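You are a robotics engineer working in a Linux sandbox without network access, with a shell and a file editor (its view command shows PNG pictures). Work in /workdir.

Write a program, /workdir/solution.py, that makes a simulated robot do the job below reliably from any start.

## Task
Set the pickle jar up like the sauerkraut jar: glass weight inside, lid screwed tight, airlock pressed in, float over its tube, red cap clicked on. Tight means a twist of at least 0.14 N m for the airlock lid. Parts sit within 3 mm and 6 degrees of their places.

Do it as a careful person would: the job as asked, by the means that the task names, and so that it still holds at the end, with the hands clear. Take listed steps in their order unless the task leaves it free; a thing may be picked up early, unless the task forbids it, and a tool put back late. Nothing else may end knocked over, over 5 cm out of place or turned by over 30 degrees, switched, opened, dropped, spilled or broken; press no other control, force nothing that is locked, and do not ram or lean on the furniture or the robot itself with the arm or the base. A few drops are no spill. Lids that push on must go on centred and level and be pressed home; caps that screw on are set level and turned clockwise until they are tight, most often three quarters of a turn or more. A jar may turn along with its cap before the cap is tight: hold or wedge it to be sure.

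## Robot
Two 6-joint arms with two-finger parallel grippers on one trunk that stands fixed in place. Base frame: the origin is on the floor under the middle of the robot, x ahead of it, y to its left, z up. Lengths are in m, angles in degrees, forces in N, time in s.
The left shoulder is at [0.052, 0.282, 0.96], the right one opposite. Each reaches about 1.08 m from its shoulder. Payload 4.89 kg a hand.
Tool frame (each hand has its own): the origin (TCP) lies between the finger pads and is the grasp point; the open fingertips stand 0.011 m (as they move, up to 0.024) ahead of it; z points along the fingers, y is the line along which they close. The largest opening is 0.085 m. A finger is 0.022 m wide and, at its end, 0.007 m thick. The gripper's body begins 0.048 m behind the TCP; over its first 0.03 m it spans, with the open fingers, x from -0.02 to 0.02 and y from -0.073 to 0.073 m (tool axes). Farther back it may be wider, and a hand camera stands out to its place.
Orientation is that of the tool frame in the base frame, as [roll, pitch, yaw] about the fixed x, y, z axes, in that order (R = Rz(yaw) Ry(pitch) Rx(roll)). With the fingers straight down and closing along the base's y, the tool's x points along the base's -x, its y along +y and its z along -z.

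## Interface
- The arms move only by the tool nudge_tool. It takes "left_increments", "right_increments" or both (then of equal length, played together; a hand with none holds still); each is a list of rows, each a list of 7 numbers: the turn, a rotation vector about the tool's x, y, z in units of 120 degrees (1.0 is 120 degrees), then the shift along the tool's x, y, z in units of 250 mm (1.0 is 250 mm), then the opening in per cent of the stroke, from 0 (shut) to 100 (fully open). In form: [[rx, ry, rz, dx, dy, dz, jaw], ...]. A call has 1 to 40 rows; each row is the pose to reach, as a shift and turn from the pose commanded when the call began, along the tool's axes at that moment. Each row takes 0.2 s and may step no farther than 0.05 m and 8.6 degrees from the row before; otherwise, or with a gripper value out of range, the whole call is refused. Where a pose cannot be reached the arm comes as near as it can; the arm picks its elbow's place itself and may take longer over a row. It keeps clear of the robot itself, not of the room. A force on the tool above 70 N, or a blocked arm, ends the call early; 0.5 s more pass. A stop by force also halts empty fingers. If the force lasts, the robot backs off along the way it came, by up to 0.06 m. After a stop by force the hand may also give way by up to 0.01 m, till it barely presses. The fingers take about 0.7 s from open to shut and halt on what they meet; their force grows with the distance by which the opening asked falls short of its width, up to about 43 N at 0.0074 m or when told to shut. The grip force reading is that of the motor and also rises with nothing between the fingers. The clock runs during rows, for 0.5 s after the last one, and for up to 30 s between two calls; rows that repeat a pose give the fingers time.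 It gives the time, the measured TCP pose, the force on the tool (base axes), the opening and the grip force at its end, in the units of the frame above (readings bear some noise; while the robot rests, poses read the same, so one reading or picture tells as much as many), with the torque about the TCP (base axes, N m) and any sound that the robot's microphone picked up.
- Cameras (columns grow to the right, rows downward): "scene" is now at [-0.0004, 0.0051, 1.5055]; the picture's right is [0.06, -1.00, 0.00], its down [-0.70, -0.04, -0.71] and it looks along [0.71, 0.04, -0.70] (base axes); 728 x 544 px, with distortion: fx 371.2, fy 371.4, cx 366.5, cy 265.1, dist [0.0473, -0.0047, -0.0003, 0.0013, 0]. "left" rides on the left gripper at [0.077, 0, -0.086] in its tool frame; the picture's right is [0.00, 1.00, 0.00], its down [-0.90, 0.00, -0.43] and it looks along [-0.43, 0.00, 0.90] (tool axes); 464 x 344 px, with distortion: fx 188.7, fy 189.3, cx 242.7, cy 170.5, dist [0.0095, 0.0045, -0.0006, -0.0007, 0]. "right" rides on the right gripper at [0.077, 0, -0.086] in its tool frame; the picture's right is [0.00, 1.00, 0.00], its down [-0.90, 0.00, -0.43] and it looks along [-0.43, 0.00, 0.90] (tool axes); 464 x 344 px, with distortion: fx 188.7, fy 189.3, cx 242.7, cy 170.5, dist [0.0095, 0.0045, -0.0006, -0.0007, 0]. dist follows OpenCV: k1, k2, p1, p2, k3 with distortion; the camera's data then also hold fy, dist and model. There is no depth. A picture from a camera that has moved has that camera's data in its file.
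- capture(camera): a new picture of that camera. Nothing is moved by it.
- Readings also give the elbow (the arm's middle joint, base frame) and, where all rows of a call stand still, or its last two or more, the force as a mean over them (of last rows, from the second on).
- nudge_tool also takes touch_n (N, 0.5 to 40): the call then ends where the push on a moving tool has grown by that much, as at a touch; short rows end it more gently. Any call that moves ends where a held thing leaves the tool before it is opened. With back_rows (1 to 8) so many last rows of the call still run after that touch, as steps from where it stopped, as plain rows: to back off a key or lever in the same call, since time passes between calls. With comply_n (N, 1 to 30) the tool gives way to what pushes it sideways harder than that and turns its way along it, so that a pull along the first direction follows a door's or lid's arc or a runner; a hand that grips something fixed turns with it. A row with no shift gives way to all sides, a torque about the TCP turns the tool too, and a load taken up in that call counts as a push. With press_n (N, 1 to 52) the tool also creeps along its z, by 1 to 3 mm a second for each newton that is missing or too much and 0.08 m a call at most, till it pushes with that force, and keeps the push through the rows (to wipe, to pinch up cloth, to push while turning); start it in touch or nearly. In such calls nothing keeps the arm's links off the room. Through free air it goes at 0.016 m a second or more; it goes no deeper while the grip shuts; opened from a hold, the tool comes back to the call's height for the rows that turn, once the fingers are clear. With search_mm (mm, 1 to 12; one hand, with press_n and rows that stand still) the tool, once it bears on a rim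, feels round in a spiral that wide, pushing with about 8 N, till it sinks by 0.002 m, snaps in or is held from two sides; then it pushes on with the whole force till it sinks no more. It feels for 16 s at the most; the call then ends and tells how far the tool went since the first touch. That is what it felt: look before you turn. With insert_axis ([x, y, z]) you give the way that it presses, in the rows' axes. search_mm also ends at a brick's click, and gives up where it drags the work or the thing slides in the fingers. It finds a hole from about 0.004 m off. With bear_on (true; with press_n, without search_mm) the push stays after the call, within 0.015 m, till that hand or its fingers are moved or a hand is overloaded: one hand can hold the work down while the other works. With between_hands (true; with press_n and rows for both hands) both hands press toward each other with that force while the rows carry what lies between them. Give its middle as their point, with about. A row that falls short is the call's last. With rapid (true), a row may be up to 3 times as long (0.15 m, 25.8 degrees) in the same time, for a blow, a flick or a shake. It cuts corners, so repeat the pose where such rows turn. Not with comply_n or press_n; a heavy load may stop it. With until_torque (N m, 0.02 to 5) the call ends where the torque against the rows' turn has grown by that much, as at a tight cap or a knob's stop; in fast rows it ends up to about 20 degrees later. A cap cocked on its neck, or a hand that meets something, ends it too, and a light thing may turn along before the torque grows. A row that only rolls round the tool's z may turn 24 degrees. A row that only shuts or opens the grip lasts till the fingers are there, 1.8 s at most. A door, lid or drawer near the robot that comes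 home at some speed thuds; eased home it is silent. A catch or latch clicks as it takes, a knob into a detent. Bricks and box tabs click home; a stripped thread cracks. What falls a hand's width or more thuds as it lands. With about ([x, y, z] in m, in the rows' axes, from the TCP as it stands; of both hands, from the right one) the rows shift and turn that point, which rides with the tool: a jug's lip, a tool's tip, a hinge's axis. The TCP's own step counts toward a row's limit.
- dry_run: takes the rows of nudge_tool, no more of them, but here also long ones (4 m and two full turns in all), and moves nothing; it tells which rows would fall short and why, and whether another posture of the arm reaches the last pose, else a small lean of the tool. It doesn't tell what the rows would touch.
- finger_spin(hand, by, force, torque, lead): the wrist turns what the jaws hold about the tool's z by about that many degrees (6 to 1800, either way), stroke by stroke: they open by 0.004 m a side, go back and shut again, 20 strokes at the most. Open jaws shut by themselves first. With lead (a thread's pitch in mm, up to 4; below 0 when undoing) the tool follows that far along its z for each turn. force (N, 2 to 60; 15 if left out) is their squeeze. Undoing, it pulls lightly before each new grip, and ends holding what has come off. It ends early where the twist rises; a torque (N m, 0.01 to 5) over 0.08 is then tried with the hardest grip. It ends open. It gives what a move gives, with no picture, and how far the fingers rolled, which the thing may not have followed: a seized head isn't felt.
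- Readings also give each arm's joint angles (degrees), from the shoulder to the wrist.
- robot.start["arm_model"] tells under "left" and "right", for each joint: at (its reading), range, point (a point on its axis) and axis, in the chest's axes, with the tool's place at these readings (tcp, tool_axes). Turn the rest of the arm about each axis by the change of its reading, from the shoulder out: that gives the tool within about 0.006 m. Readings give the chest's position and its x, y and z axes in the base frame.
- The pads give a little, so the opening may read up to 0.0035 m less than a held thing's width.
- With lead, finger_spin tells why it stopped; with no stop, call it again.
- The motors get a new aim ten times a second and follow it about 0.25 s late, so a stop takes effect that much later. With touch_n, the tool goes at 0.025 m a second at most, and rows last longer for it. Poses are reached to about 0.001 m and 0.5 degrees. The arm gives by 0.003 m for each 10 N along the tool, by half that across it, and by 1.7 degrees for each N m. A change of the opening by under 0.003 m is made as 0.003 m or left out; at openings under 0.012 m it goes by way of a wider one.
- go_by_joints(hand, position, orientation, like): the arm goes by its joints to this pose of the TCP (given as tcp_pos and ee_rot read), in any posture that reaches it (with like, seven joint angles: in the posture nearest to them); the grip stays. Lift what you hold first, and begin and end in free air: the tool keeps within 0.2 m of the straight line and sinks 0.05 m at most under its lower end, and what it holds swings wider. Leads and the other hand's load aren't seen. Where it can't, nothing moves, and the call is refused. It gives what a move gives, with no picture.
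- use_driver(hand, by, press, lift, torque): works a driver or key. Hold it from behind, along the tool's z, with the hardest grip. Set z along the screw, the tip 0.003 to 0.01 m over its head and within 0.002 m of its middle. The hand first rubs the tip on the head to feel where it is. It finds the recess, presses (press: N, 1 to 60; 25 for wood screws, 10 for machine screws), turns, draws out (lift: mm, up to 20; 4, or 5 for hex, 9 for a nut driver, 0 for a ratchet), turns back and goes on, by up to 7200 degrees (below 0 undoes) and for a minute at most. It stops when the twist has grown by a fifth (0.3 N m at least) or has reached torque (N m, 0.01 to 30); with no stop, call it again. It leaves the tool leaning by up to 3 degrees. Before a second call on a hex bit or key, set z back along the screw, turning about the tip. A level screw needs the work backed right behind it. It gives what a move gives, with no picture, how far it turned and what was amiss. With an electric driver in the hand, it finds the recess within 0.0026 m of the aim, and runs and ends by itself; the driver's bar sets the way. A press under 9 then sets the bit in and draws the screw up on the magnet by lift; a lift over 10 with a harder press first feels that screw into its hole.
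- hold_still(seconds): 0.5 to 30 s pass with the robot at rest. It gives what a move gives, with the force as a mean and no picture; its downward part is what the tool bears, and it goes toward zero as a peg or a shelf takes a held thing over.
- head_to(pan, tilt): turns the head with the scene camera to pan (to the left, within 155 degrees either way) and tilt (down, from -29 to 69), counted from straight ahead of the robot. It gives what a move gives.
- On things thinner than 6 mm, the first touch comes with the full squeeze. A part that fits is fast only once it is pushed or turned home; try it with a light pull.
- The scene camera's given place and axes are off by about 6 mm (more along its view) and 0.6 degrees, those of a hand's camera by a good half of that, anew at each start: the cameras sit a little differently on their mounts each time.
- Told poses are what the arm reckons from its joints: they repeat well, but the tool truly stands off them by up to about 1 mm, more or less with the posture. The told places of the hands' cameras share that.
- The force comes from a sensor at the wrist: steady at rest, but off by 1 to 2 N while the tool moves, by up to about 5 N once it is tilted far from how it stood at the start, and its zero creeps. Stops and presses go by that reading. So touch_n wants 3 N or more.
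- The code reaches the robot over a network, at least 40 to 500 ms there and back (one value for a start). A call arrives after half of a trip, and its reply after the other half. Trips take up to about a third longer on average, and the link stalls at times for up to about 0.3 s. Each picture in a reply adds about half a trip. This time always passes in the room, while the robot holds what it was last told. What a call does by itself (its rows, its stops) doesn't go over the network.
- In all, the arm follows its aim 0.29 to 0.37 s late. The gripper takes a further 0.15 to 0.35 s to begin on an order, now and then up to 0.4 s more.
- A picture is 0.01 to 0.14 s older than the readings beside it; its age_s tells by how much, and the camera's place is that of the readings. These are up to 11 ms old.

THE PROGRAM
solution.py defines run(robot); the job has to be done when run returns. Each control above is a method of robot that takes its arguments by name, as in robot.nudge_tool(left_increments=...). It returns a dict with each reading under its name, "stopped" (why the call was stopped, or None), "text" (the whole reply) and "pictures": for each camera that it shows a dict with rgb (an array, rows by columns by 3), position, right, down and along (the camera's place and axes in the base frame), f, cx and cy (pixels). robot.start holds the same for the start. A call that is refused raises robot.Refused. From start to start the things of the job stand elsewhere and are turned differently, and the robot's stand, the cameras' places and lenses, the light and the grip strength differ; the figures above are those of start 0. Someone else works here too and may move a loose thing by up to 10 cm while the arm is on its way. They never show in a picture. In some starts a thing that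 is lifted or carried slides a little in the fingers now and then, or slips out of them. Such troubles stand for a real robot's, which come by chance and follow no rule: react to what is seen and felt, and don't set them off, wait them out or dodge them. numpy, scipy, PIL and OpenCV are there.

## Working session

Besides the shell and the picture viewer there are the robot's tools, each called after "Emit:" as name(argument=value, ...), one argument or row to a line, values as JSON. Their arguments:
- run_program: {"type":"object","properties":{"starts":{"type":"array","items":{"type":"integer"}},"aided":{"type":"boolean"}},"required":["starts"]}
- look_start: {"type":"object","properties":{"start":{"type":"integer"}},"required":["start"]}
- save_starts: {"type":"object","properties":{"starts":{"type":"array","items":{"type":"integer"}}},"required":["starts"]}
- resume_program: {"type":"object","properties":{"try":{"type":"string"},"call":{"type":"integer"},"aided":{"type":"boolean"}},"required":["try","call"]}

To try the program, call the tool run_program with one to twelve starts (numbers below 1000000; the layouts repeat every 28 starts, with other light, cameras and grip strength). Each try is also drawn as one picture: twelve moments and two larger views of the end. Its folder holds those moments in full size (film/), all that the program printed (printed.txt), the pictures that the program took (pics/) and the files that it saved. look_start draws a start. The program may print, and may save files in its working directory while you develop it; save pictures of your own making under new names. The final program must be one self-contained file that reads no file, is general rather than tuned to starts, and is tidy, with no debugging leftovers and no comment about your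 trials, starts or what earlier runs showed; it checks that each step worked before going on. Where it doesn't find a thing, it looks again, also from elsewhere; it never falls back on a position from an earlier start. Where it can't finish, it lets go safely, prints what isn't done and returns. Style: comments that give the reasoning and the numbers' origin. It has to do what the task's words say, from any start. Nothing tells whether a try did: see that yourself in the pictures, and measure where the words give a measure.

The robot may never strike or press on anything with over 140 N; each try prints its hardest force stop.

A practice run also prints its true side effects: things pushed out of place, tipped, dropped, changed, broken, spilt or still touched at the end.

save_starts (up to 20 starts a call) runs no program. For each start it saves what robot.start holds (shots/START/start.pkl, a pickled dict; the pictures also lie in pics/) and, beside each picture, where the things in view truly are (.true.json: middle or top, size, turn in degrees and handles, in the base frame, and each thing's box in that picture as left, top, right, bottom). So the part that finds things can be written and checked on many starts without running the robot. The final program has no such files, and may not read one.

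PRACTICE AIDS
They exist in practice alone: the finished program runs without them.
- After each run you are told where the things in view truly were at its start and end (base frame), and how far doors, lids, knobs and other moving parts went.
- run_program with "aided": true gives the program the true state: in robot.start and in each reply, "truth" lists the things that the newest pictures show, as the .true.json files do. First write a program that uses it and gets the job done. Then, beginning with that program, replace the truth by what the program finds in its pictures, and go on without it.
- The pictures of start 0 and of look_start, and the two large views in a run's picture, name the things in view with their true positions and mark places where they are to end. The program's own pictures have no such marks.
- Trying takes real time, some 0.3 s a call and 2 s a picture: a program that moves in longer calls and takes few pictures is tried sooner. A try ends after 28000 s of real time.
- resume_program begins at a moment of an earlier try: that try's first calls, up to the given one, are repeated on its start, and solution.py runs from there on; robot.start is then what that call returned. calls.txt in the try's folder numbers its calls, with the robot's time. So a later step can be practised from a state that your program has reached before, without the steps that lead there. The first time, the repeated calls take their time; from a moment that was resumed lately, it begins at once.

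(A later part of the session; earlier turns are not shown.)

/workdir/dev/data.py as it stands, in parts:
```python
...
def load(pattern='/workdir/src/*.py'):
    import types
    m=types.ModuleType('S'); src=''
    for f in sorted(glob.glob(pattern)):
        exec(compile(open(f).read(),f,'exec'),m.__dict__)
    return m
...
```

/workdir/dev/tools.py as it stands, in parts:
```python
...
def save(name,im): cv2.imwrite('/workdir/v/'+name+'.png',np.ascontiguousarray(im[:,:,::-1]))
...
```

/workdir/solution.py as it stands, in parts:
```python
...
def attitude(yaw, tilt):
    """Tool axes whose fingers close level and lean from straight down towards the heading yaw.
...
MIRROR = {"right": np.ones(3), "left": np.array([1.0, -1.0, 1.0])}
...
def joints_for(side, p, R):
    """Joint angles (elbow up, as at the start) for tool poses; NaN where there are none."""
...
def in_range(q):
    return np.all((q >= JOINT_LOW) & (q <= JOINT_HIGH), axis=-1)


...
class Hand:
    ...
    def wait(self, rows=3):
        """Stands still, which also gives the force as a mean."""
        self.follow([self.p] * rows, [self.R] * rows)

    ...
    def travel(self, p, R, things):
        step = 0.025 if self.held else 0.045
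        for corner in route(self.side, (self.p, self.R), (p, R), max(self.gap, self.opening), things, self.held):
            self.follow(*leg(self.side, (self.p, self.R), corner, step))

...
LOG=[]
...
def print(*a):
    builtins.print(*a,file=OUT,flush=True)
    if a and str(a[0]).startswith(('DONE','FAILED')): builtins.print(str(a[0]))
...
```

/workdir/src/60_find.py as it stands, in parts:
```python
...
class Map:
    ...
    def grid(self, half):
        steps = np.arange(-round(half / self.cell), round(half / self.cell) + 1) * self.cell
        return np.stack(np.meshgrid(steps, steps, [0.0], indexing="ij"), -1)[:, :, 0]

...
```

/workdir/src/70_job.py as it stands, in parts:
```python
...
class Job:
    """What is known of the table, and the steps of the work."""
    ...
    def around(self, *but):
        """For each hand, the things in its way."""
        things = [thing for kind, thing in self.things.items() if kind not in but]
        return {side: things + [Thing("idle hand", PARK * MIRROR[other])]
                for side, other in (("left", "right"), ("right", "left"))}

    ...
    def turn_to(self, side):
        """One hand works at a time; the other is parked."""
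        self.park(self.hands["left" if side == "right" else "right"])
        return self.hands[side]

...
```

View /workdir/v/a.png

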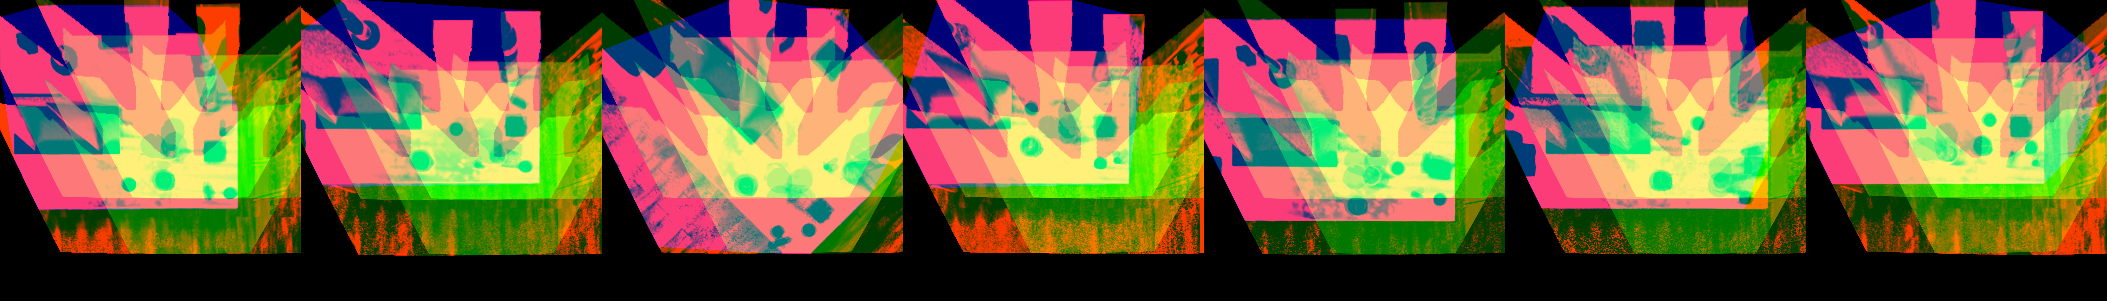

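```bash
cd /workdir && cat > dev/survey2.py <<'E'
import pickle
def run(robot):
    job=Job(robot); LOG=[]
    for side in ('right','left'):
        hand=job.turn_to(side); m=MIRROR[side][1]
        for x,y,yaw,tilt,gap in ((0.54,0.17,0,12,0.085),(0.72,0.20,0,26,0.03),(0.84,0.16,70,10,0.06)):
            hand.opening=gap
            hand.travel(np.array([x,0.08-m*y,1.11]),attitude(m*yaw,tilt),job.around()[side]); hand.wait()
            rep=robot.capture(camera=side)
            LOG.append(dict(tag='survey',cam=side,pic=rep['pictures'][side],truth=rep.get('truth'),poses={s:(h.p.copy(),h.R.copy(),h.gap) for s,h in job.hands.items()}))
    pickle.dump(LOG,open('log.pkl','wb'))
E
python3 - <<'E'
import sys; sys.path.insert(0,'/workdir/dev')
from data import *
S=load()
for side in ('right','left'):
    m=S.MIRROR[side][1]
    for x,y,yaw,tilt,gap in ((0.54,0.17,0,12,0.085),(0.72,0.20,0,26,0.03),(0.84,0.16,70,10,0.06)):
        q=S.joints_for(side,np.array([x,0.08-m*y,1.11]),S.attitude(m*yaw,tilt)); print(side,q.round(),S.in_range(q))
E
cat src/[1-4]0_*.py src/70_job.py dev/survey2.py > solution.py
```

```text
right [ 23.   5.  93. 109.  95.  23.] True
right [ 16.  19.  82. 126.  97.  15.] True
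right [ 12.  53.  18.  77.  82. -58.] True
left [  5.  -6. 104. 110.  91.   5.] True
left [  1.  11.  92. 130.  90.   1.] True
left [  0.  41.  40.  84.  81. -69.] True
```

Emit:
run_program(
  starts=[28,29,30,31,32,33,34,35,36,37,38,39],
  aided=true,
)

```text
start 28: the program ran to its end; ended at 39 s after 20 calls; force stops 0; side effects: none; picture: runs/022_start28/film.png
truly, at the start (base frame, m): pickle jar middle [0.798, 0.128, 0.803], turned -58.0 degrees; glass weight middle [0.663, 0.282, 0.754], turned 21.0 degrees; airlock float middle [0.866, -0.086, 0.763], turned 7.0 degrees; airlock lid middle [0.678, 0.143, 0.757], turned 109.0 degrees; airlock middle [0.64, -0.026, 0.757], turned 10.0 degrees; airlock cap middle [0.627, -0.116, 0.746], turned -49.0 degrees; chew tower leaflet middle [0.881, 0.53, 0.873], turned 90.0 degrees; drying block middle [0.79, -0.05, 0.754], turned -90.0 degrees
truly, at the end (base frame, m): pickle jar middle [0.798, 0.128, 0.803], turned -58.0 degrees; glass weight middle [0.663, 0.282, 0.754], turned 21.0 degrees; airlock float middle [0.866, -0.086, 0.763], turned 7.0 degrees; airlock lid middle [0.678, 0.143, 0.757], turned 109.0 degrees; airlock middle [0.64, -0.026, 0.757], turned 10.0 degrees; airlock cap middle [0.627, -0.116, 0.746], turned -49.0 degrees; chew tower leaflet middle [0.881, 0.53, 0.873], turned 90.0 degrees; sauerkraut jar middle [0.99, -0.03, 0.849], turned -90.0 degrees

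start 29: the program ran to its end; ended at 40 s after 20 calls; force stops 0; side effects: none; picture: runs/022_start29/film.png
truly, at the start (base frame, m): pickle jar middle [0.858, -0.04, 0.803], turned 81.0 degrees; glass weight middle [0.996, 0.107, 0.754], turned 117.0 degrees; airlock float middle [0.672, -0.115, 0.763], turned 108.0 degrees; airlock lid middle [0.776, 0.088, 0.757], turned 7.0 degrees; airlock middle [0.689, -0.205, 0.757], turned -31.0 degrees; airlock cap middle [0.737, -0.103, 0.746], turned -32.0 degrees
truly, at the end (base frame, m): pickle jar middle [0.858, -0.04, 0.803], turned 81.0 degrees; glass weight middle [0.996, 0.107, 0.754], turned 117.0 degrees; airlock float middle [0.672, -0.115, 0.763], turned 108.0 degrees; airlock lid middle [0.776, 0.088, 0.757], turned 7.0 degrees; airlock middle [0.689, -0.205, 0.757], turned -31.0 degrees; airlock cap middle [0.737, -0.103, 0.746], turned -32.0 degrees; chew tower leaflet middle [0.931, 0.43, 0.873], turned 90.0 degrees

start 30: the program ran to its end; ended at 32 s after 20 calls; force stops 0; side effects: none; picture: runs/022_start30/film.png
truly, at the start (base frame, m): pickle jar middle [0.887, 0.11, 0.803], turned 103.0 degrees; glass weight middle [1.001, 0.18, 0.754], turned -166.0 degrees; airlock float middle [0.901, 0.202, 0.763], turned 113.0 degrees; airlock lid middle [0.791, 0.231, 0.757], turned -127.0 degrees; airlock middle [0.773, -0.02, 0.757], turned 79.0 degrees; airlock cap middle [0.726, 0.079, 0.746], turned -23.0 degrees; drying block middle [0.84, 0.0, 0.754], turned -90.0 degrees
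truly, at the end (base frame, m): pickle jar middle [0.887, 0.11, 0.803], turned 103.0 degrees; glass weight middle [1.001, 0.18, 0.754], turned -166.0 degrees; airlock float middle [0.901, 0.202, 0.763], turned 113.0 degrees; airlock lid middle [0.791, 0.231, 0.757], turned -127.0 degrees; airlock middle [0.773, -0.02, 0.757], turned 79.0 degrees; airlock cap middle [0.726, 0.079, 0.746], turned -23.0 degrees; sauerkraut jar middle [1.04, 0.02, 0.849], turned -90.0 degrees; drying block middle [0.84, 0.0, 0.754], turned -90.0 degrees

start 31: the program ran to its end; ended at 34 s after 20 calls; force stops 0; side effects: none; picture: runs/022_start31/film.png
truly, at the start (base frame, m): pickle jar middle [0.815, 0.112, 0.803], turned 119.0 degrees; glass weight middle [0.893, 0.16, 0.754], turned 124.0 degrees; airlock float middle [0.939, 0.068, 0.763], turned -54.0 degrees; airlock lid middle [0.723, 0.27, 0.757], turned -17.0 degrees; airlock middle [0.842, 0.225, 0.757], turned -79.0 degrees; airlock cap middle [0.759, 0.004, 0.746], turned 143.0 degrees; drying block middle [0.84, 0.0, 0.754], turned -90.0 degrees
truly, at the end (base frame, m): pickle jar middle [0.815, 0.112, 0.803], turned 119.0 degrees; glass weight middle [0.893, 0.16, 0.754], turned 124.0 degrees; airlock float middle [0.939, 0.068, 0.763], turned -54.0 degrees; airlock lid middle [0.723, 0.27, 0.757], turned -17.0 degrees; airlock middle [0.842, 0.225, 0.757], turned -79.0 degrees; airlock cap middle [0.759, 0.004, 0.746], turned 143.0 degrees; sauerkraut jar middle [1.04, 0.02, 0.849], turned -90.0 degrees; drying block middle [0.84, 0.0, 0.754], turned -90.0 degrees

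start 32: the program ran to its end; ended at 36 s after 20 calls; force stops 0; side effects: none; picture: runs/022_start32/film.png
truly, at the start (base frame, m): pickle jar middle [0.767, 0.078, 0.803], turned -38.0 degrees; glass weight middle [0.996, 0.096, 0.754], turned -162.0 degrees; airlock float middle [0.814, -0.062, 0.763], turned 106.0 degrees; airlock lid middle [0.792, -0.143, 0.757], turned -6.0 degrees; airlock middle [0.867, -0.22, 0.757], turned -3.0 degrees; airlock cap middle [0.973, -0.058, 0.746], turned -9.0 degrees
truly, at the end (base frame, m): pickle jar middle [0.767, 0.078, 0.803], turned -38.0 degrees; glass weight middle [0.996, 0.096, 0.754], turned -162.0 degrees; airlock float middle [0.814, -0.062, 0.763], turned 106.0 degrees; airlock lid middle [0.792, -0.143, 0.757], turned -6.0 degrees; airlock middle [0.867, -0.22, 0.757], turned -3.0 degrees; airlock cap middle [0.973, -0.058, 0.746], turned -9.0 degrees; chew tower leaflet middle [0.981, 0.43, 0.873], turned 90.0 degrees

start 33: the program ran to its end; ended at 37 s after 20 calls; force stops 0; side effects: none; picture: runs/022_start33/film.png
truly, at the start (base frame, m): pickle jar middle [0.78, 0.018, 0.803], turned 100.0 degrees; glass weight middle [0.879, 0.182, 0.754], turned 98.0 degrees; airlock float middle [0.739, 0.099, 0.763], turned 2.0 degrees; airlock lid middle [0.753, 0.313, 0.757], turned 73.0 degrees; airlock middle [0.982, -0.057, 0.757], turned 61.0 degrees; airlock cap middle [0.733, -0.094, 0.746], turned 49.0 degrees
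truly, at the end (base frame, m): pickle jar middle [0.78, 0.018, 0.803], turned 100.0 degrees; glass weight middle [0.879, 0.182, 0.754], turned 98.0 degrees; airlock float middle [0.739, 0.099, 0.763], turned 2.0 degrees; airlock lid middle [0.753, 0.313, 0.757], turned 73.0 degrees; airlock middle [0.982, -0.057, 0.757], turned 61.0 degrees; airlock cap middle [0.733, -0.094, 0.746], turned 49.0 degrees; chew tower leaflet middle [0.981, 0.53, 0.873], turned 90.0 degrees

start 34: the program ran to its end; ended at 32 s after 20 calls; force stops 0; side effects: none; picture: runs/022_start34/film.png
truly, at the start (base frame, m): pickle jar middle [0.946, 0.24, 0.803], turned -171.0 degrees; glass weight middle [0.776, 0.437, 0.754], turned -133.0 degrees; airlock float middle [0.762, -0.024, 0.763], turned 167.0 degrees; airlock lid middle [0.778, 0.267, 0.757], turned 107.0 degrees; airlock middle [0.724, 0.085, 0.757], turned 98.0 degrees; airlock cap middle [0.969, 0.087, 0.746], turned -162.0 degrees
truly, at the end (base frame, m): pickle jar middle [0.946, 0.24, 0.803], turned -171.0 degrees; glass weight middle [0.776, 0.437, 0.754], turned -133.0 degrees; airlock float middle [0.762, -0.024, 0.763], turned 167.0 degrees; airlock lid middle [0.778, 0.267, 0.757], turned 107.0 degrees; airlock middle [0.724, 0.085, 0.757], turned 98.0 degrees; airlock cap middle [0.969, 0.087, 0.746], turned -162.0 degrees; drying block middle [0.89, 0.05, 0.754], turned -90.0 degrees; sauerkraut jar middle [1.09, 0.07, 0.849], turned -90.0 degrees

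start 35: the program ran to its end; ended at 33 s after 20 calls; force stops 0; side effects: none; picture: runs/022_start35/film.png
truly, at the start (base frame, m): pickle jar middle [0.876, 0.075, 0.803], turned 175.0 degrees; glass weight middle [0.588, 0.085, 0.754], turned -164.0 degrees; airlock float middle [0.653, 0.083, 0.763], turned 61.0 degrees; airlock lid middle [0.812, 0.25, 0.757], turned 106.0 degrees; airlock middle [0.554, -0.071, 0.757], turned 40.0 degrees; airlock cap middle [0.753, 0.082, 0.746], turned -166.0 degrees; drying block middle [0.74, -0.05, 0.754], turned -90.0 degrees; sauerkraut jar middle [0.94, -0.03, 0.849], turned -90.0 degrees
truly, at the end (base frame, m): pickle jar middle [0.876, 0.075, 0.803], turned 175.0 degrees; glass weight middle [0.588, 0.085, 0.754], turned -164.0 degrees; airlock float middle [0.653, 0.083, 0.763], turned 61.0 degrees; airlock lid middle [0.812, 0.25, 0.757], turned 106.0 degrees; airlock middle [0.554, -0.071, 0.757], turned 40.0 degrees; airlock cap middle [0.753, 0.082, 0.746], turned -166.0 degrees; chew tower leaflet middle [0.831, 0.53, 0.873], turned 90.0 degrees; sauerkraut jar middle [0.94, -0.03, 0.849], turned -90.0 degrees; knurled nut middle [1.1, 0.53, 0.898], turned 90.0 degrees

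start 36: the program ran to its end; ended at 33 s after 20 calls; force stops 0; side effects: none; picture: runs/022_start36/film.png
truly, at the start (base frame, m): pickle jar middle [0.811, 0.17, 0.803], turned -172.0 degrees; glass weight middle [0.897, 0.273, 0.754], turned -180.0 degrees; airlock float middle [0.734, 0.196, 0.763], turned -57.0 degrees; airlock lid middle [0.758, 0.285, 0.757], turned -152.0 degrees; airlock middle [0.611, 0.122, 0.757], turned -166.0 degrees; airlock cap middle [0.711, 0.09, 0.746], turned 178.0 degrees
truly, at the end (base frame, m): pickle jar middle [0.811, 0.17, 0.803], turned -172.0 degrees; glass weight middle [0.897, 0.273, 0.754], turned -180.0 degrees; airlock float middle [0.734, 0.196, 0.763], turned -57.0 degrees; airlock lid middle [0.758, 0.285, 0.757], turned -152.0 degrees; airlock middle [0.611, 0.122, 0.757], turned -166.0 degrees; airlock cap middle [0.711, 0.09, 0.746], turned 178.0 degrees; sauerkraut jar middle [0.99, 0.07, 0.849], turned -90.0 degrees; drying block middle [0.79, 0.05, 0.754], turned -90.0 degrees

start 37: the program ran to its end; ended at 34 s after 20 calls; force stops 0; side effects: none; picture: runs/022_start37/film.png
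truly, at the start (base frame, m): pickle jar middle [0.638, 0.051, 0.803], turned -126.0 degrees; glass weight middle [0.48, -0.024, 0.754], turned 124.0 degrees; airlock float middle [0.73, -0.094, 0.763], turned 144.0 degrees; airlock lid middle [0.657, 0.217, 0.757], turned 69.0 degrees; airlock middle [0.44, 0.074, 0.757], turned -72.0 degrees; airlock cap middle [0.475, 0.099, 0.746], turned 107.0 degrees; sauerkraut jar middle [0.714, -0.191, 0.849], turned -135.0 degrees; drying block middle [0.559, -0.064, 0.754], turned -135.0 degrees
truly, at the end (base frame, m): pickle jar middle [0.638, 0.051, 0.803], turned -126.0 degrees; glass weight middle [0.48, -0.024, 0.754], turned 124.0 degrees; airlock float middle [0.73, -0.094, 0.763], turned 144.0 degrees; airlock lid middle [0.657, 0.217, 0.757], turned 69.0 degrees; airlock middle [0.44, 0.074, 0.757], turned -72.0 degrees; airlock cap middle [0.475, 0.099, 0.746], turned 107.0 degrees; chew tower leaflet middle [1.033, 0.282, 0.873], turned 45.0 degrees

start 38: the program ran to its end; ended at 33 s after 20 calls; force stops 0; side effects: none; picture: runs/022_start38/film.png
truly, at the start (base frame, m): pickle jar middle [0.859, 0.151, 0.803], turned 34.0 degrees; glass weight middle [0.963, 0.288, 0.754], turned 79.0 degrees; airlock float middle [0.76, -0.052, 0.763], turned 112.0 degrees; airlock lid middle [0.81, 0.286, 0.757], turned -35.0 degrees; airlock middle [0.982, 0.189, 0.757], turned 123.0 degrees; airlock cap middle [0.749, 0.015, 0.746], turned 105.0 degrees
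truly, at the end (base frame, m): pickle jar middle [0.859, 0.151, 0.803], turned 34.0 degrees; glass weight middle [0.963, 0.288, 0.754], turned 79.0 degrees; airlock float middle [0.76, -0.052, 0.763], turned 112.0 degrees; airlock lid middle [0.81, 0.286, 0.757], turned -35.0 degrees; airlock middle [0.982, 0.189, 0.757], turned 123.0 degrees; airlock cap middle [0.749, 0.015, 0.746], turned 105.0 degrees; drying block middle [0.89, 0.0, 0.754], turned -90.0 degrees

start 39: the program ran to its end; ended at 33 s after 20 calls; force stops 0; side effects: none; picture: runs/022_start39/film.png
truly, at the start (base frame, m): pickle jar middle [0.675, -0.028, 0.803], turned -20.0 degrees; glass weight middle [0.681, 0.237, 0.754], turned 118.0 degrees; airlock float middle [0.791, 0.287, 0.763], turned -102.0 degrees; airlock lid middle [0.808, 0.16, 0.757], turned -54.0 degrees; airlock middle [0.705, 0.091, 0.757], turned 113.0 degrees; airlock cap middle [0.856, 0.262, 0.746], turned 30.0 degrees; chew tower leaflet middle [0.931, 0.58, 0.873], turned 90.0 degrees; drying block middle [0.84, 0.0, 0.754], turned -90.0 degrees
truly, at the end (base frame, m): pickle jar middle [0.675, -0.028, 0.803], turned -20.0 degrees; glass weight middle [0.681, 0.237, 0.754], turned 118.0 degrees; airlock float middle [0.791, 0.287, 0.763], turned -102.0 degrees; airlock lid middle [0.808, 0.16, 0.757], turned -54.0 degrees; airlock middle [0.705, 0.091, 0.757], turned 113.0 degrees; airlock cap middle [0.856, 0.262, 0.746], turned 30.0 degrees; sauerkraut jar middle [1.04, 0.02, 0.849], turned -90.0 degrees; drying block middle [0.84, 0.0, 0.754], turned -90.0 degrees
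```

```bash
cd /workdir && cat >> dev/data.py <<'E'
def survey2(i):
    f=glob.glob(f'/workdir/runs/02[234]_start{i+28}/log.pkl'); return pickle.load(open(f[0],'rb')) if f else None
E
cat > /tmp/a.py <<'E'
import sys; sys.path.insert(0,'dev')
from data import *
ims=[]
for i in (0,6,9,4):
    ims+= [cv2.resize(e['pic']['rgb'],(325,241),interpolation=cv2.INTER_AREA) for e in survey2(i)]
save('a',grid(ims,6))
E
python3 /tmp/a.py
```

```text
(no output)
```

View /workdir/v/a.png

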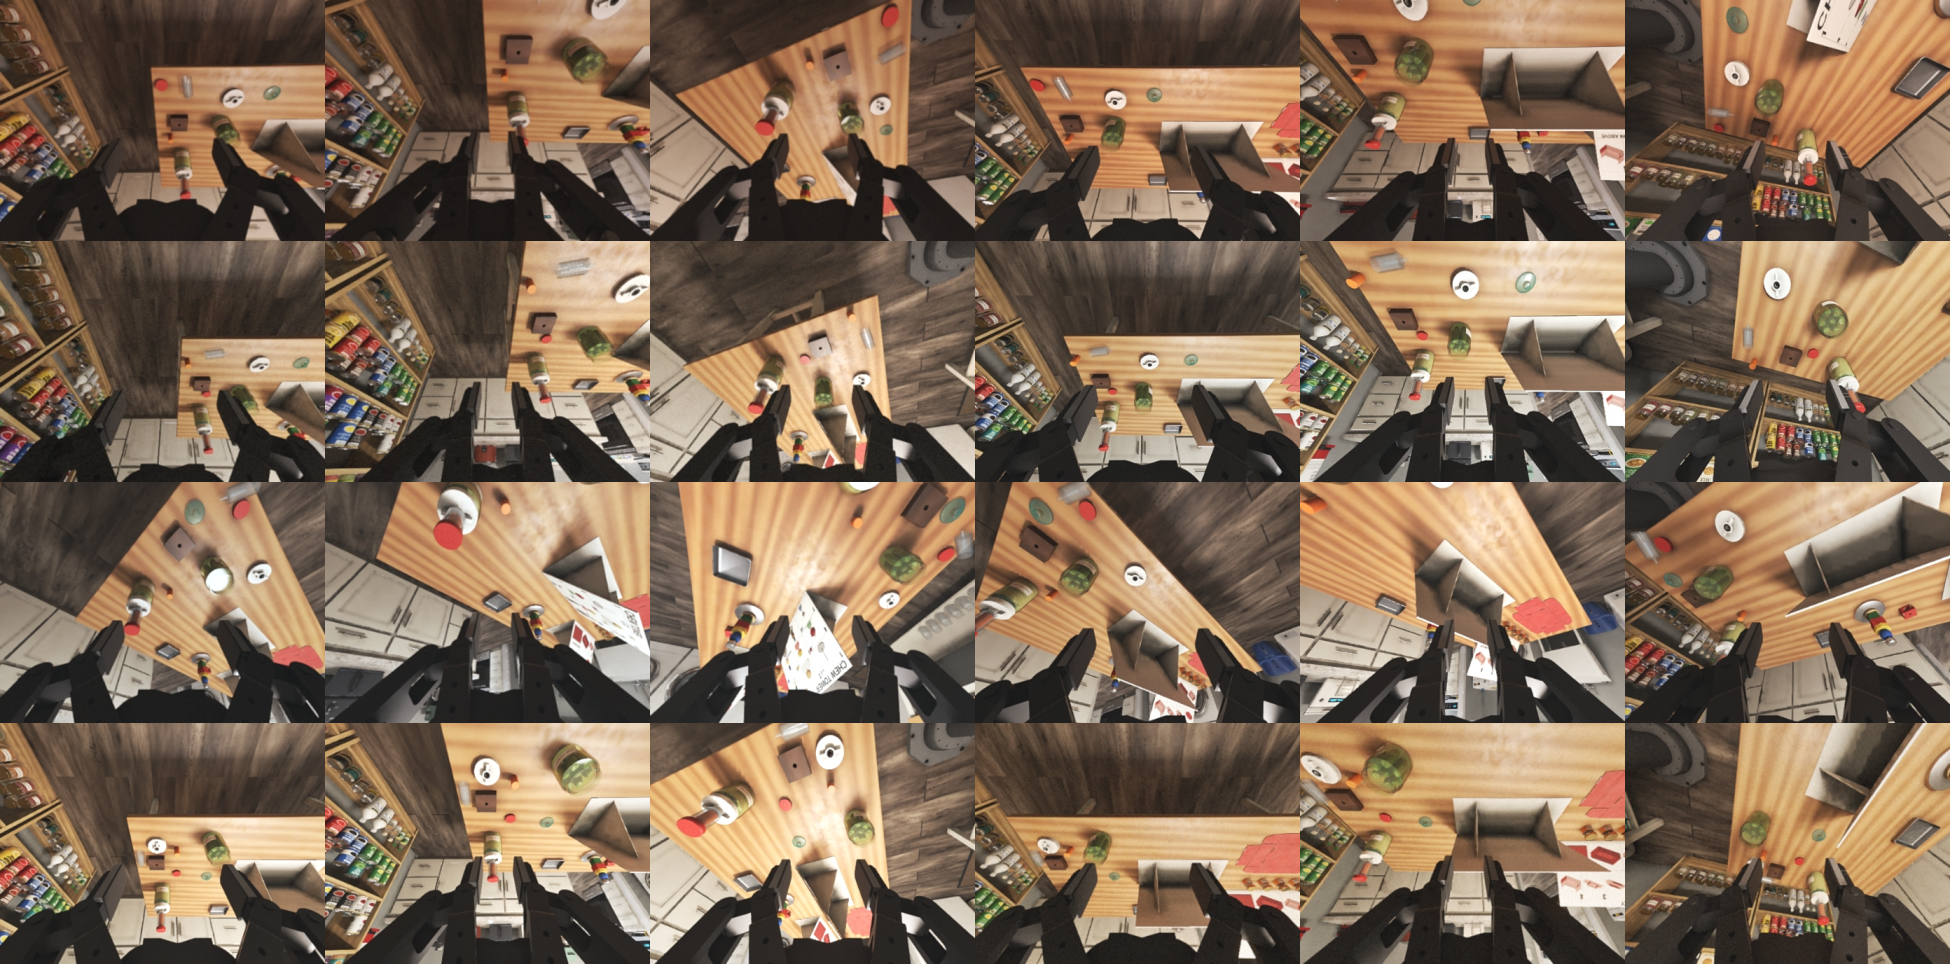

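Emit:
run_program(
  starts=[40,41,42,43,44,45,46,47,48,49,50,51],
)

```text
start 40: the program ran to its end; ended at 35 s after 20 calls; force stops 0; side effects: none; picture: runs/023_start40/film.png
truly, at the start (base frame, m): pickle jar middle [0.857, 0.072, 0.803], turned -29.0 degrees; glass weight middle [0.829, 0.216, 0.754], turned -145.0 degrees; airlock float middle [0.699, 0.082, 0.763], turned -85.0 degrees; airlock lid middle [0.729, 0.208, 0.757], turned -76.0 degrees; airlock middle [0.658, -0.03, 0.757], turned -174.0 degrees; airlock cap middle [0.943, -0.109, 0.746], turned -139.0 degrees; drying block middle [0.84, -0.05, 0.754], turned -90.0 degrees; chew tower leaflet middle [0.931, 0.53, 0.873], turned 90.0 degrees
truly, at the end (base frame, m): pickle jar middle [0.857, 0.072, 0.803], turned -29.0 degrees; glass weight middle [0.829, 0.216, 0.754], turned -145.0 degrees; airlock float middle [0.699, 0.082, 0.763], turned -85.0 degrees; airlock lid middle [0.729, 0.208, 0.757], turned -76.0 degrees; airlock middle [0.658, -0.03, 0.757], turned -174.0 degrees; airlock cap middle [0.943, -0.109, 0.746], turned -139.0 degrees; chew tower leaflet middle [0.931, 0.53, 0.873], turned 90.0 degrees

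start 41: the program ran to its end; ended at 34 s after 20 calls; force stops 0; side effects: none; picture: runs/023_start41/film.png
truly, at the start (base frame, m): pickle jar middle [0.774, 0.133, 0.803], turned 162.0 degrees; glass weight middle [0.652, 0.188, 0.754], turned 78.0 degrees; airlock float middle [0.704, 0.032, 0.763], turned 28.0 degrees; airlock lid middle [0.622, -0.062, 0.757], turned 142.0 degrees; airlock middle [0.872, -0.044, 0.757], turned -16.0 degrees; airlock cap middle [0.775, -0.009, 0.746], turned -123.0 degrees; drying block middle [0.839, -0.101, 0.754], turned -90.0 degrees
truly, at the end (base frame, m): pickle jar middle [0.774, 0.133, 0.803], turned 162.0 degrees; glass weight middle [0.652, 0.188, 0.754], turned 78.0 degrees; airlock float middle [0.704, 0.032, 0.763], turned 28.0 degrees; airlock lid middle [0.622, -0.062, 0.757], turned 142.0 degrees; airlock middle [0.872, -0.044, 0.757], turned -16.0 degrees; airlock cap middle [0.775, -0.009, 0.746], turned -123.0 degrees; chew tower leaflet middle [0.881, 0.43, 0.873], turned 90.0 degrees; knurled nut middle [1.15, 0.43, 0.898], turned 90.0 degrees; blue toy bead middle [1.15, 0.43, 0.87], turned 90.0 degrees; yellow toy flower middle [1.15, 0.43, 0.846], turned 90.0 degrees

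start 42: the program ran to its end; ended at 32 s after 20 calls; force stops 0; side effects: none; picture: runs/023_start42/film.png
truly, at the start (base frame, m): pickle jar middle [0.882, 0.063, 0.803], turned -174.0 degrees; glass weight middle [0.643, 0.033, 0.754], turned -48.0 degrees; airlock float middle [0.747, 0.066, 0.763], turned 156.0 degrees; airlock lid middle [0.796, 0.232, 0.757], turned 141.0 degrees; airlock middle [0.837, -0.116, 0.757], turned -164.0 degrees; airlock cap middle [0.881, -0.038, 0.746], turned 46.0 degrees; drying block middle [0.8, -0.061, 0.754], turned -92.0 degrees
truly, at the end (base frame, m): pickle jar middle [0.882, 0.063, 0.803], turned -174.0 degrees; glass weight middle [0.643, 0.033, 0.754], turned -48.0 degrees; airlock float middle [0.747, 0.066, 0.763], turned 156.0 degrees; airlock lid middle [0.796, 0.232, 0.757], turned 141.0 degrees; airlock middle [0.837, -0.116, 0.757], turned -164.0 degrees; airlock cap middle [0.881, -0.038, 0.746], turned 46.0 degrees; chew tower leaflet middle [0.881, 0.53, 0.873], turned 90.0 degrees; sauerkraut jar middle [0.99, -0.03, 0.849], turned -90.0 degrees

start 43: the program ran to its end; ended at 32 s after 20 calls; force stops 0; side effects: none; picture: runs/023_start43/film.png
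truly, at the start (base frame, m): pickle jar middle [0.7, 0.135, 0.803], turned 175.0 degrees; glass weight middle [0.728, 0.029, 0.754], turned 112.0 degrees; airlock float middle [0.625, -0.034, 0.763], turned 38.0 degrees; airlock lid middle [0.578, 0.191, 0.757], turned 23.0 degrees; airlock middle [0.752, -0.081, 0.757], turned -8.0 degrees; airlock cap middle [0.605, -0.137, 0.746], turned 40.0 degrees; drying block middle [0.725, -0.134, 0.754], turned -105.0 degrees
truly, at the end (base frame, m): pickle jar middle [0.7, 0.135, 0.803], turned 175.0 degrees; glass weight middle [0.728, 0.029, 0.754], turned 112.0 degrees; airlock float middle [0.625, -0.034, 0.763], turned 38.0 degrees; airlock lid middle [0.578, 0.191, 0.757], turned 23.0 degrees; airlock middle [0.752, -0.081, 0.757], turned -8.0 degrees; airlock cap middle [0.605, -0.137, 0.746], turned 40.0 degrees; chew tower leaflet middle [0.831, 0.48, 0.873], turned 90.0 degrees; knurled nut middle [1.1, 0.48, 0.898], turned 90.0 degrees; blue toy bead middle [1.1, 0.48, 0.87], turned 90.0 degrees; yellow toy flower middle [1.1, 0.48, 0.846], turned 90.0 degrees

start 44: the program ran to its end; ended at 32 s after 20 calls; force stops 0; side effects: none; picture: runs/023_start44/film.png
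truly, at the start (base frame, m): pickle jar middle [0.918, 0.162, 0.803], turned -22.0 degrees; glass weight middle [0.911, 0.293, 0.754], turned -20.0 degrees; airlock float middle [0.79, 0.112, 0.763], turned 170.0 degrees; airlock lid middle [0.665, 0.128, 0.757], turned -13.0 degrees; airlock middle [0.68, -0.072, 0.757], turned -143.0 degrees; airlock cap middle [0.775, 0.257, 0.746], turned -111.0 degrees; chew tower leaflet middle [0.881, 0.58, 0.873], turned 90.0 degrees
truly, at the end (base frame, m): pickle jar middle [0.918, 0.162, 0.803], turned -22.0 degrees; glass weight middle [0.911, 0.293, 0.754], turned -20.0 degrees; airlock float middle [0.79, 0.112, 0.763], turned 170.0 degrees; airlock lid middle [0.665, 0.128, 0.757], turned -13.0 degrees; airlock middle [0.68, -0.072, 0.757], turned -143.0 degrees; airlock cap middle [0.775, 0.257, 0.746], turned -111.0 degrees; sauerkraut jar middle [0.99, 0.02, 0.849], turned -90.0 degrees; drying block middle [0.79, 0.0, 0.754], turned -90.0 degrees; chew tower leaflet middle [0.881, 0.58, 0.873], turned 90.0 degrees

start 45: the program ran to its end; ended at 35 s after 20 calls; force stops 0; side effects: none; picture: runs/023_start45/film.png
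truly, at the start (base frame, m): pickle jar middle [0.676, 0.331, 0.803], turned 57.0 degrees; glass weight middle [0.898, 0.18, 0.754], turned 159.0 degrees; airlock float middle [0.916, 0.099, 0.763], turned 151.0 degrees; airlock lid middle [0.653, -0.066, 0.757], turned 19.0 degrees; airlock middle [0.824, 0.012, 0.757], turned 6.0 degrees; airlock cap middle [0.694, 0.103, 0.746], turned 103.0 degrees; drying block middle [0.79, -0.05, 0.754], turned -90.0 degrees; chew tower leaflet middle [0.881, 0.53, 0.873], turned 90.0 degrees
truly, at the end (base frame, m): pickle jar middle [0.676, 0.331, 0.803], turned 57.0 degrees; glass weight middle [0.898, 0.18, 0.754], turned 159.0 degrees; airlock float middle [0.916, 0.099, 0.763], turned 151.0 degrees; airlock lid middle [0.653, -0.066, 0.757], turned 19.0 degrees; airlock middle [0.824, 0.012, 0.757], turned 6.0 degrees; airlock cap middle [0.694, 0.103, 0.746], turned 103.0 degrees; chew tower leaflet middle [0.881, 0.53, 0.873], turned 90.0 degrees; sauerkraut jar middle [0.99, -0.03, 0.849], turned -90.0 degrees

start 46: the program ran to its end; ended at 36 s after 20 calls; force stops 0; side effects: none; picture: runs/023_start46/film.png
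truly, at the start (base frame, m): pickle jar middle [0.896, 0.295, 0.803], turned 23.0 degrees; glass weight middle [0.953, 0.152, 0.754], turned 92.0 degrees; airlock float middle [0.759, 0.098, 0.763], turned 164.0 degrees; airlock lid middle [0.759, 0.196, 0.757], turned 60.0 degrees; airlock middle [0.81, 0.335, 0.757], turned 158.0 degrees; airlock cap middle [0.813, 0.105, 0.746], turned -167.0 degrees
truly, at the end (base frame, m): pickle jar middle [0.896, 0.295, 0.803], turned 23.0 degrees; glass weight middle [0.953, 0.152, 0.754], turned 92.0 degrees; airlock float middle [0.759, 0.098, 0.763], turned 164.0 degrees; airlock lid middle [0.759, 0.196, 0.757], turned 60.0 degrees; airlock middle [0.81, 0.335, 0.757], turned 158.0 degrees; airlock cap middle [0.813, 0.105, 0.746], turned -167.0 degrees; drying block middle [0.89, 0.05, 0.754], turned -90.0 degrees; sauerkraut jar middle [1.09, 0.07, 0.849], turned -90.0 degrees

start 47: the program ran to its end; ended at 35 s after 20 calls; force stops 0; side effects: none; picture: runs/023_start47/film.png
truly, at the start (base frame, m): pickle jar middle [0.698, 0.123, 0.803], turned -109.0 degrees; glass weight middle [0.777, 0.241, 0.754], turned -161.0 degrees; airlock float middle [0.814, 0.136, 0.763], turned 107.0 degrees; airlock lid middle [0.667, 0.345, 0.757], turned 165.0 degrees; airlock middle [0.794, -0.044, 0.757], turned 9.0 degrees; airlock cap middle [0.683, 0.243, 0.746], turned -34.0 degrees; chew tower leaflet middle [0.831, 0.58, 0.873], turned 90.0 degrees; drying block middle [0.816, 0.021, 0.754], turned -107.0 degrees
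truly, at the end (base frame, m): pickle jar middle [0.698, 0.123, 0.803], turned -109.0 degrees; glass weight middle [0.777, 0.241, 0.754], turned -161.0 degrees; airlock float middle [0.814, 0.136, 0.763], turned 107.0 degrees; airlock lid middle [0.667, 0.345, 0.757], turned 165.0 degrees; airlock middle [0.794, -0.044, 0.757], turned 9.0 degrees; airlock cap middle [0.683, 0.243, 0.746], turned -34.0 degrees; sauerkraut jar middle [0.94, 0.02, 0.849], turned -90.0 degrees; drying block middle [0.816, 0.021, 0.754], turned -107.0 degrees; chew tower leaflet middle [0.831, 0.58, 0.873], turned 90.0 degrees

start 48: the program ran to its end; ended at 35 s after 20 calls; force stops 0; side effects: none; picture: runs/023_start48/film.png
truly, at the start (base frame, m): pickle jar middle [0.678, -0.062, 0.803], turned -21.0 degrees; glass weight middle [0.904, 0.031, 0.754], turned 50.0 degrees; airlock float middle [0.832, 0.085, 0.763], turned 175.0 degrees; airlock lid middle [0.678, 0.174, 0.757], turned -21.0 degrees; airlock middle [0.798, -0.182, 0.757], turned -79.0 degrees; airlock cap middle [0.609, -0.157, 0.746], turned 94.0 degrees; drying block middle [0.736, -0.187, 0.754], turned -90.0 degrees
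truly, at the end (base frame, m): pickle jar middle [0.678, -0.062, 0.803], turned -21.0 degrees; glass weight middle [0.904, 0.031, 0.754], turned 50.0 degrees; airlock float middle [0.832, 0.085, 0.763], turned 175.0 degrees; airlock lid middle [0.678, 0.174, 0.757], turned -21.0 degrees; airlock middle [0.798, -0.182, 0.757], turned -79.0 degrees; airlock cap middle [0.609, -0.157, 0.746], turned 94.0 degrees; chew tower leaflet middle [0.881, 0.43, 0.873], turned 90.0 degrees; knurled nut middle [1.15, 0.43, 0.898], turned 90.0 degrees; blue toy bead middle [1.15, 0.43, 0.87], turned 90.0 degrees

start 49: the program ran to its end; ended at 40 s after 20 calls; force stops 0; side effects: none; picture: runs/023_start49/film.png
truly, at the start (base frame, m): pickle jar middle [0.728, 0.165, 0.803], turned 97.0 degrees; glass weight middle [1.023, 0.193, 0.754], turned -6.0 degrees; airlock float middle [0.835, 0.069, 0.763], turned -179.0 degrees; airlock lid middle [0.769, 0.292, 0.757], turned 0.0 degrees; airlock middle [0.872, 0.146, 0.757], turned 21.0 degrees; airlock cap middle [0.959, 0.069, 0.746], turned 152.0 degrees
truly, at the end (base frame, m): pickle jar middle [0.728, 0.165, 0.803], turned 97.0 degrees; glass weight middle [1.023, 0.193, 0.754], turned -6.0 degrees; airlock float middle [0.835, 0.069, 0.763], turned -179.0 degrees; airlock lid middle [0.769, 0.292, 0.757], turned 0.0 degrees; airlock middle [0.872, 0.146, 0.757], turned 21.0 degrees; airlock cap middle [0.959, 0.069, 0.746], turned 152.0 degrees; chew tower leaflet middle [0.981, 0.53, 0.873], turned 90.0 degrees

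start 50: the program ran to its end; ended at 35 s after 20 calls; force stops 0; side effects: none; picture: runs/023_start50/film.png
truly, at the start (base frame, m): pickle jar middle [0.796, 0.106, 0.803], turned -93.0 degrees; glass weight middle [0.841, 0.198, 0.754], turned -170.0 degrees; airlock float middle [0.82, 0.276, 0.763], turned 152.0 degrees; airlock lid middle [1.026, 0.149, 0.757], turned -2.0 degrees; airlock middle [0.707, -0.004, 0.757], turned -153.0 degrees; airlock cap middle [0.976, 0.012, 0.746], turned 141.0 degrees
truly, at the end (base frame, m): pickle jar middle [0.796, 0.106, 0.803], turned -93.0 degrees; glass weight middle [0.841, 0.198, 0.754], turned -170.0 degrees; airlock float middle [0.82, 0.276, 0.763], turned 152.0 degrees; airlock lid middle [1.026, 0.149, 0.757], turned -2.0 degrees; airlock middle [0.707, -0.004, 0.757], turned -153.0 degrees; airlock cap middle [0.976, 0.012, 0.746], turned 141.0 degrees; drying block middle [0.89, 0.0, 0.754], turned -90.0 degrees

start 51: the program ran to its end; ended at 36 s after 20 calls; force stops 0; side effects: none; picture: runs/023_start51/film.png
truly, at the start (base frame, m): pickle jar middle [0.887, 0.104, 0.803], turned 120.0 degrees; glass weight middle [0.869, 0.26, 0.754], turned 113.0 degrees; airlock float middle [0.71, -0.002, 0.763], turned -125.0 degrees; airlock lid middle [0.754, 0.215, 0.757], turned 29.0 degrees; airlock middle [0.876, -0.041, 0.757], turned -119.0 degrees; airlock cap middle [0.788, -0.102, 0.746], turned -22.0 degrees; chew tower leaflet middle [0.981, 0.53, 0.873], turned 90.0 degrees
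truly, at the end (base frame, m): pickle jar middle [0.887, 0.104, 0.803], turned 120.0 degrees; glass weight middle [0.869, 0.26, 0.754], turned 113.0 degrees; airlock float middle [0.71, -0.002, 0.763], turned -125.0 degrees; airlock lid middle [0.754, 0.215, 0.757], turned 29.0 degrees; airlock middle [0.876, -0.041, 0.757], turned -119.0 degrees; airlock cap middle [0.788, -0.102, 0.746], turned -22.0 degrees; chew tower leaflet middle [0.981, 0.53, 0.873], turned 90.0 degrees
```

Emit:
run_program(
  starts=[52,53,54,55],
)

```text
start 52: the program ran to its end; ended at 40 s after 20 calls; force stops 0; side effects: none; picture: runs/024_start52/film.png
truly, at the start (base frame, m): pickle jar middle [0.723, -0.058, 0.803], turned -138.0 degrees; glass weight middle [0.841, 0.106, 0.754], turned -111.0 degrees; airlock float middle [0.833, 0.267, 0.763], turned 69.0 degrees; airlock lid middle [0.687, 0.104, 0.757], turned -77.0 degrees; airlock middle [0.884, -0.021, 0.757], turned -2.0 degrees; airlock cap middle [0.844, 0.202, 0.746], turned 42.0 degrees; chew tower leaflet middle [0.931, 0.53, 0.873], turned 90.0 degrees
truly, at the end (base frame, m): pickle jar middle [0.723, -0.058, 0.803], turned -138.0 degrees; glass weight middle [0.841, 0.106, 0.754], turned -111.0 degrees; airlock float middle [0.833, 0.267, 0.763], turned 69.0 degrees; airlock lid middle [0.687, 0.104, 0.757], turned -77.0 degrees; airlock middle [0.884, -0.021, 0.757], turned -2.0 degrees; airlock cap middle [0.844, 0.202, 0.746], turned 42.0 degrees; chew tower leaflet middle [0.931, 0.53, 0.873], turned 90.0 degrees

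start 53: the program ran to its end; ended at 33 s after 20 calls; force stops 0; side effects: none; picture: runs/024_start53/film.png
truly, at the start (base frame, m): pickle jar middle [0.788, 0.231, 0.803], turned -29.0 degrees; glass weight middle [0.917, 0.068, 0.754], turned 90.0 degrees; airlock float middle [0.749, -0.113, 0.763], turned 49.0 degrees; airlock lid middle [0.814, 0.1, 0.757], turned -112.0 degrees; airlock middle [0.772, -0.023, 0.757], turned -104.0 degrees; airlock cap middle [0.81, -0.095, 0.746], turned 93.0 degrees; chew tower leaflet middle [0.981, 0.53, 0.873], turned 90.0 degrees
truly, at the end (base frame, m): pickle jar middle [0.788, 0.231, 0.803], turned -29.0 degrees; glass weight middle [0.917, 0.068, 0.754], turned 90.0 degrees; airlock float middle [0.749, -0.113, 0.763], turned 49.0 degrees; airlock lid middle [0.814, 0.1, 0.757], turned -112.0 degrees; airlock middle [0.772, -0.023, 0.757], turned -104.0 degrees; airlock cap middle [0.81, -0.095, 0.746], turned 93.0 degrees; chew tower leaflet middle [0.981, 0.53, 0.873], turned 90.0 degrees

start 54: the program ran to its end; ended at 31 s after 20 calls; force stops 0; side effects: none; picture: runs/024_start54/film.png
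truly, at the start (base frame, m): pickle jar middle [0.74, 0.141, 0.803], turned 133.0 degrees; glass weight middle [0.635, 0.281, 0.754], turned 137.0 degrees; airlock float middle [0.891, 0.026, 0.763], turned 62.0 degrees; airlock lid middle [0.966, 0.231, 0.757], turned 72.0 degrees; airlock middle [0.62, -0.037, 0.757], turned -105.0 degrees; airlock cap middle [0.794, 0.291, 0.746], turned 57.0 degrees; drying block middle [0.79, 0.0, 0.754], turned -90.0 degrees
truly, at the end (base frame, m): pickle jar middle [0.74, 0.141, 0.803], turned 133.0 degrees; glass weight middle [0.635, 0.281, 0.754], turned 137.0 degrees; airlock float middle [0.891, 0.026, 0.763], turned 62.0 degrees; airlock lid middle [0.966, 0.231, 0.757], turned 72.0 degrees; airlock middle [0.62, -0.037, 0.757], turned -105.0 degrees; airlock cap middle [0.794, 0.291, 0.746], turned 57.0 degrees; sauerkraut jar middle [0.99, 0.02, 0.849], turned -90.0 degrees; drying block middle [0.79, 0.0, 0.754], turned -90.0 degrees; chew tower leaflet middle [0.881, 0.58, 0.873], turned 90.0 degrees

start 55: the program ran to its end; ended at 32 s after 20 calls; force stops 0; side effects: none; picture: runs/024_start55/film.png
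truly, at the start (base frame, m): pickle jar middle [0.897, 0.095, 0.803], turned 99.0 degrees; glass weight middle [0.874, 0.235, 0.754], turned 49.0 degrees; airlock float middle [0.674, -0.05, 0.763], turned 90.0 degrees; airlock lid middle [0.759, 0.195, 0.757], turned -133.0 degrees; airlock middle [0.73, -0.079, 0.757], turned -105.0 degrees; airlock cap middle [0.691, 0.066, 0.746], turned 166.0 degrees
truly, at the end (base frame, m): pickle jar middle [0.897, 0.095, 0.803], turned 99.0 degrees; glass weight middle [0.874, 0.235, 0.754], turned 49.0 degrees; airlock float middle [0.674, -0.05, 0.763], turned 90.0 degrees; airlock lid middle [0.759, 0.195, 0.757], turned -133.0 degrees; airlock middle [0.73, -0.079, 0.757], turned -105.0 degrees; airlock cap middle [0.691, 0.066, 0.746], turned 166.0 degrees; chew tower leaflet middle [0.931, 0.53, 0.873], turned 90.0 degrees
```

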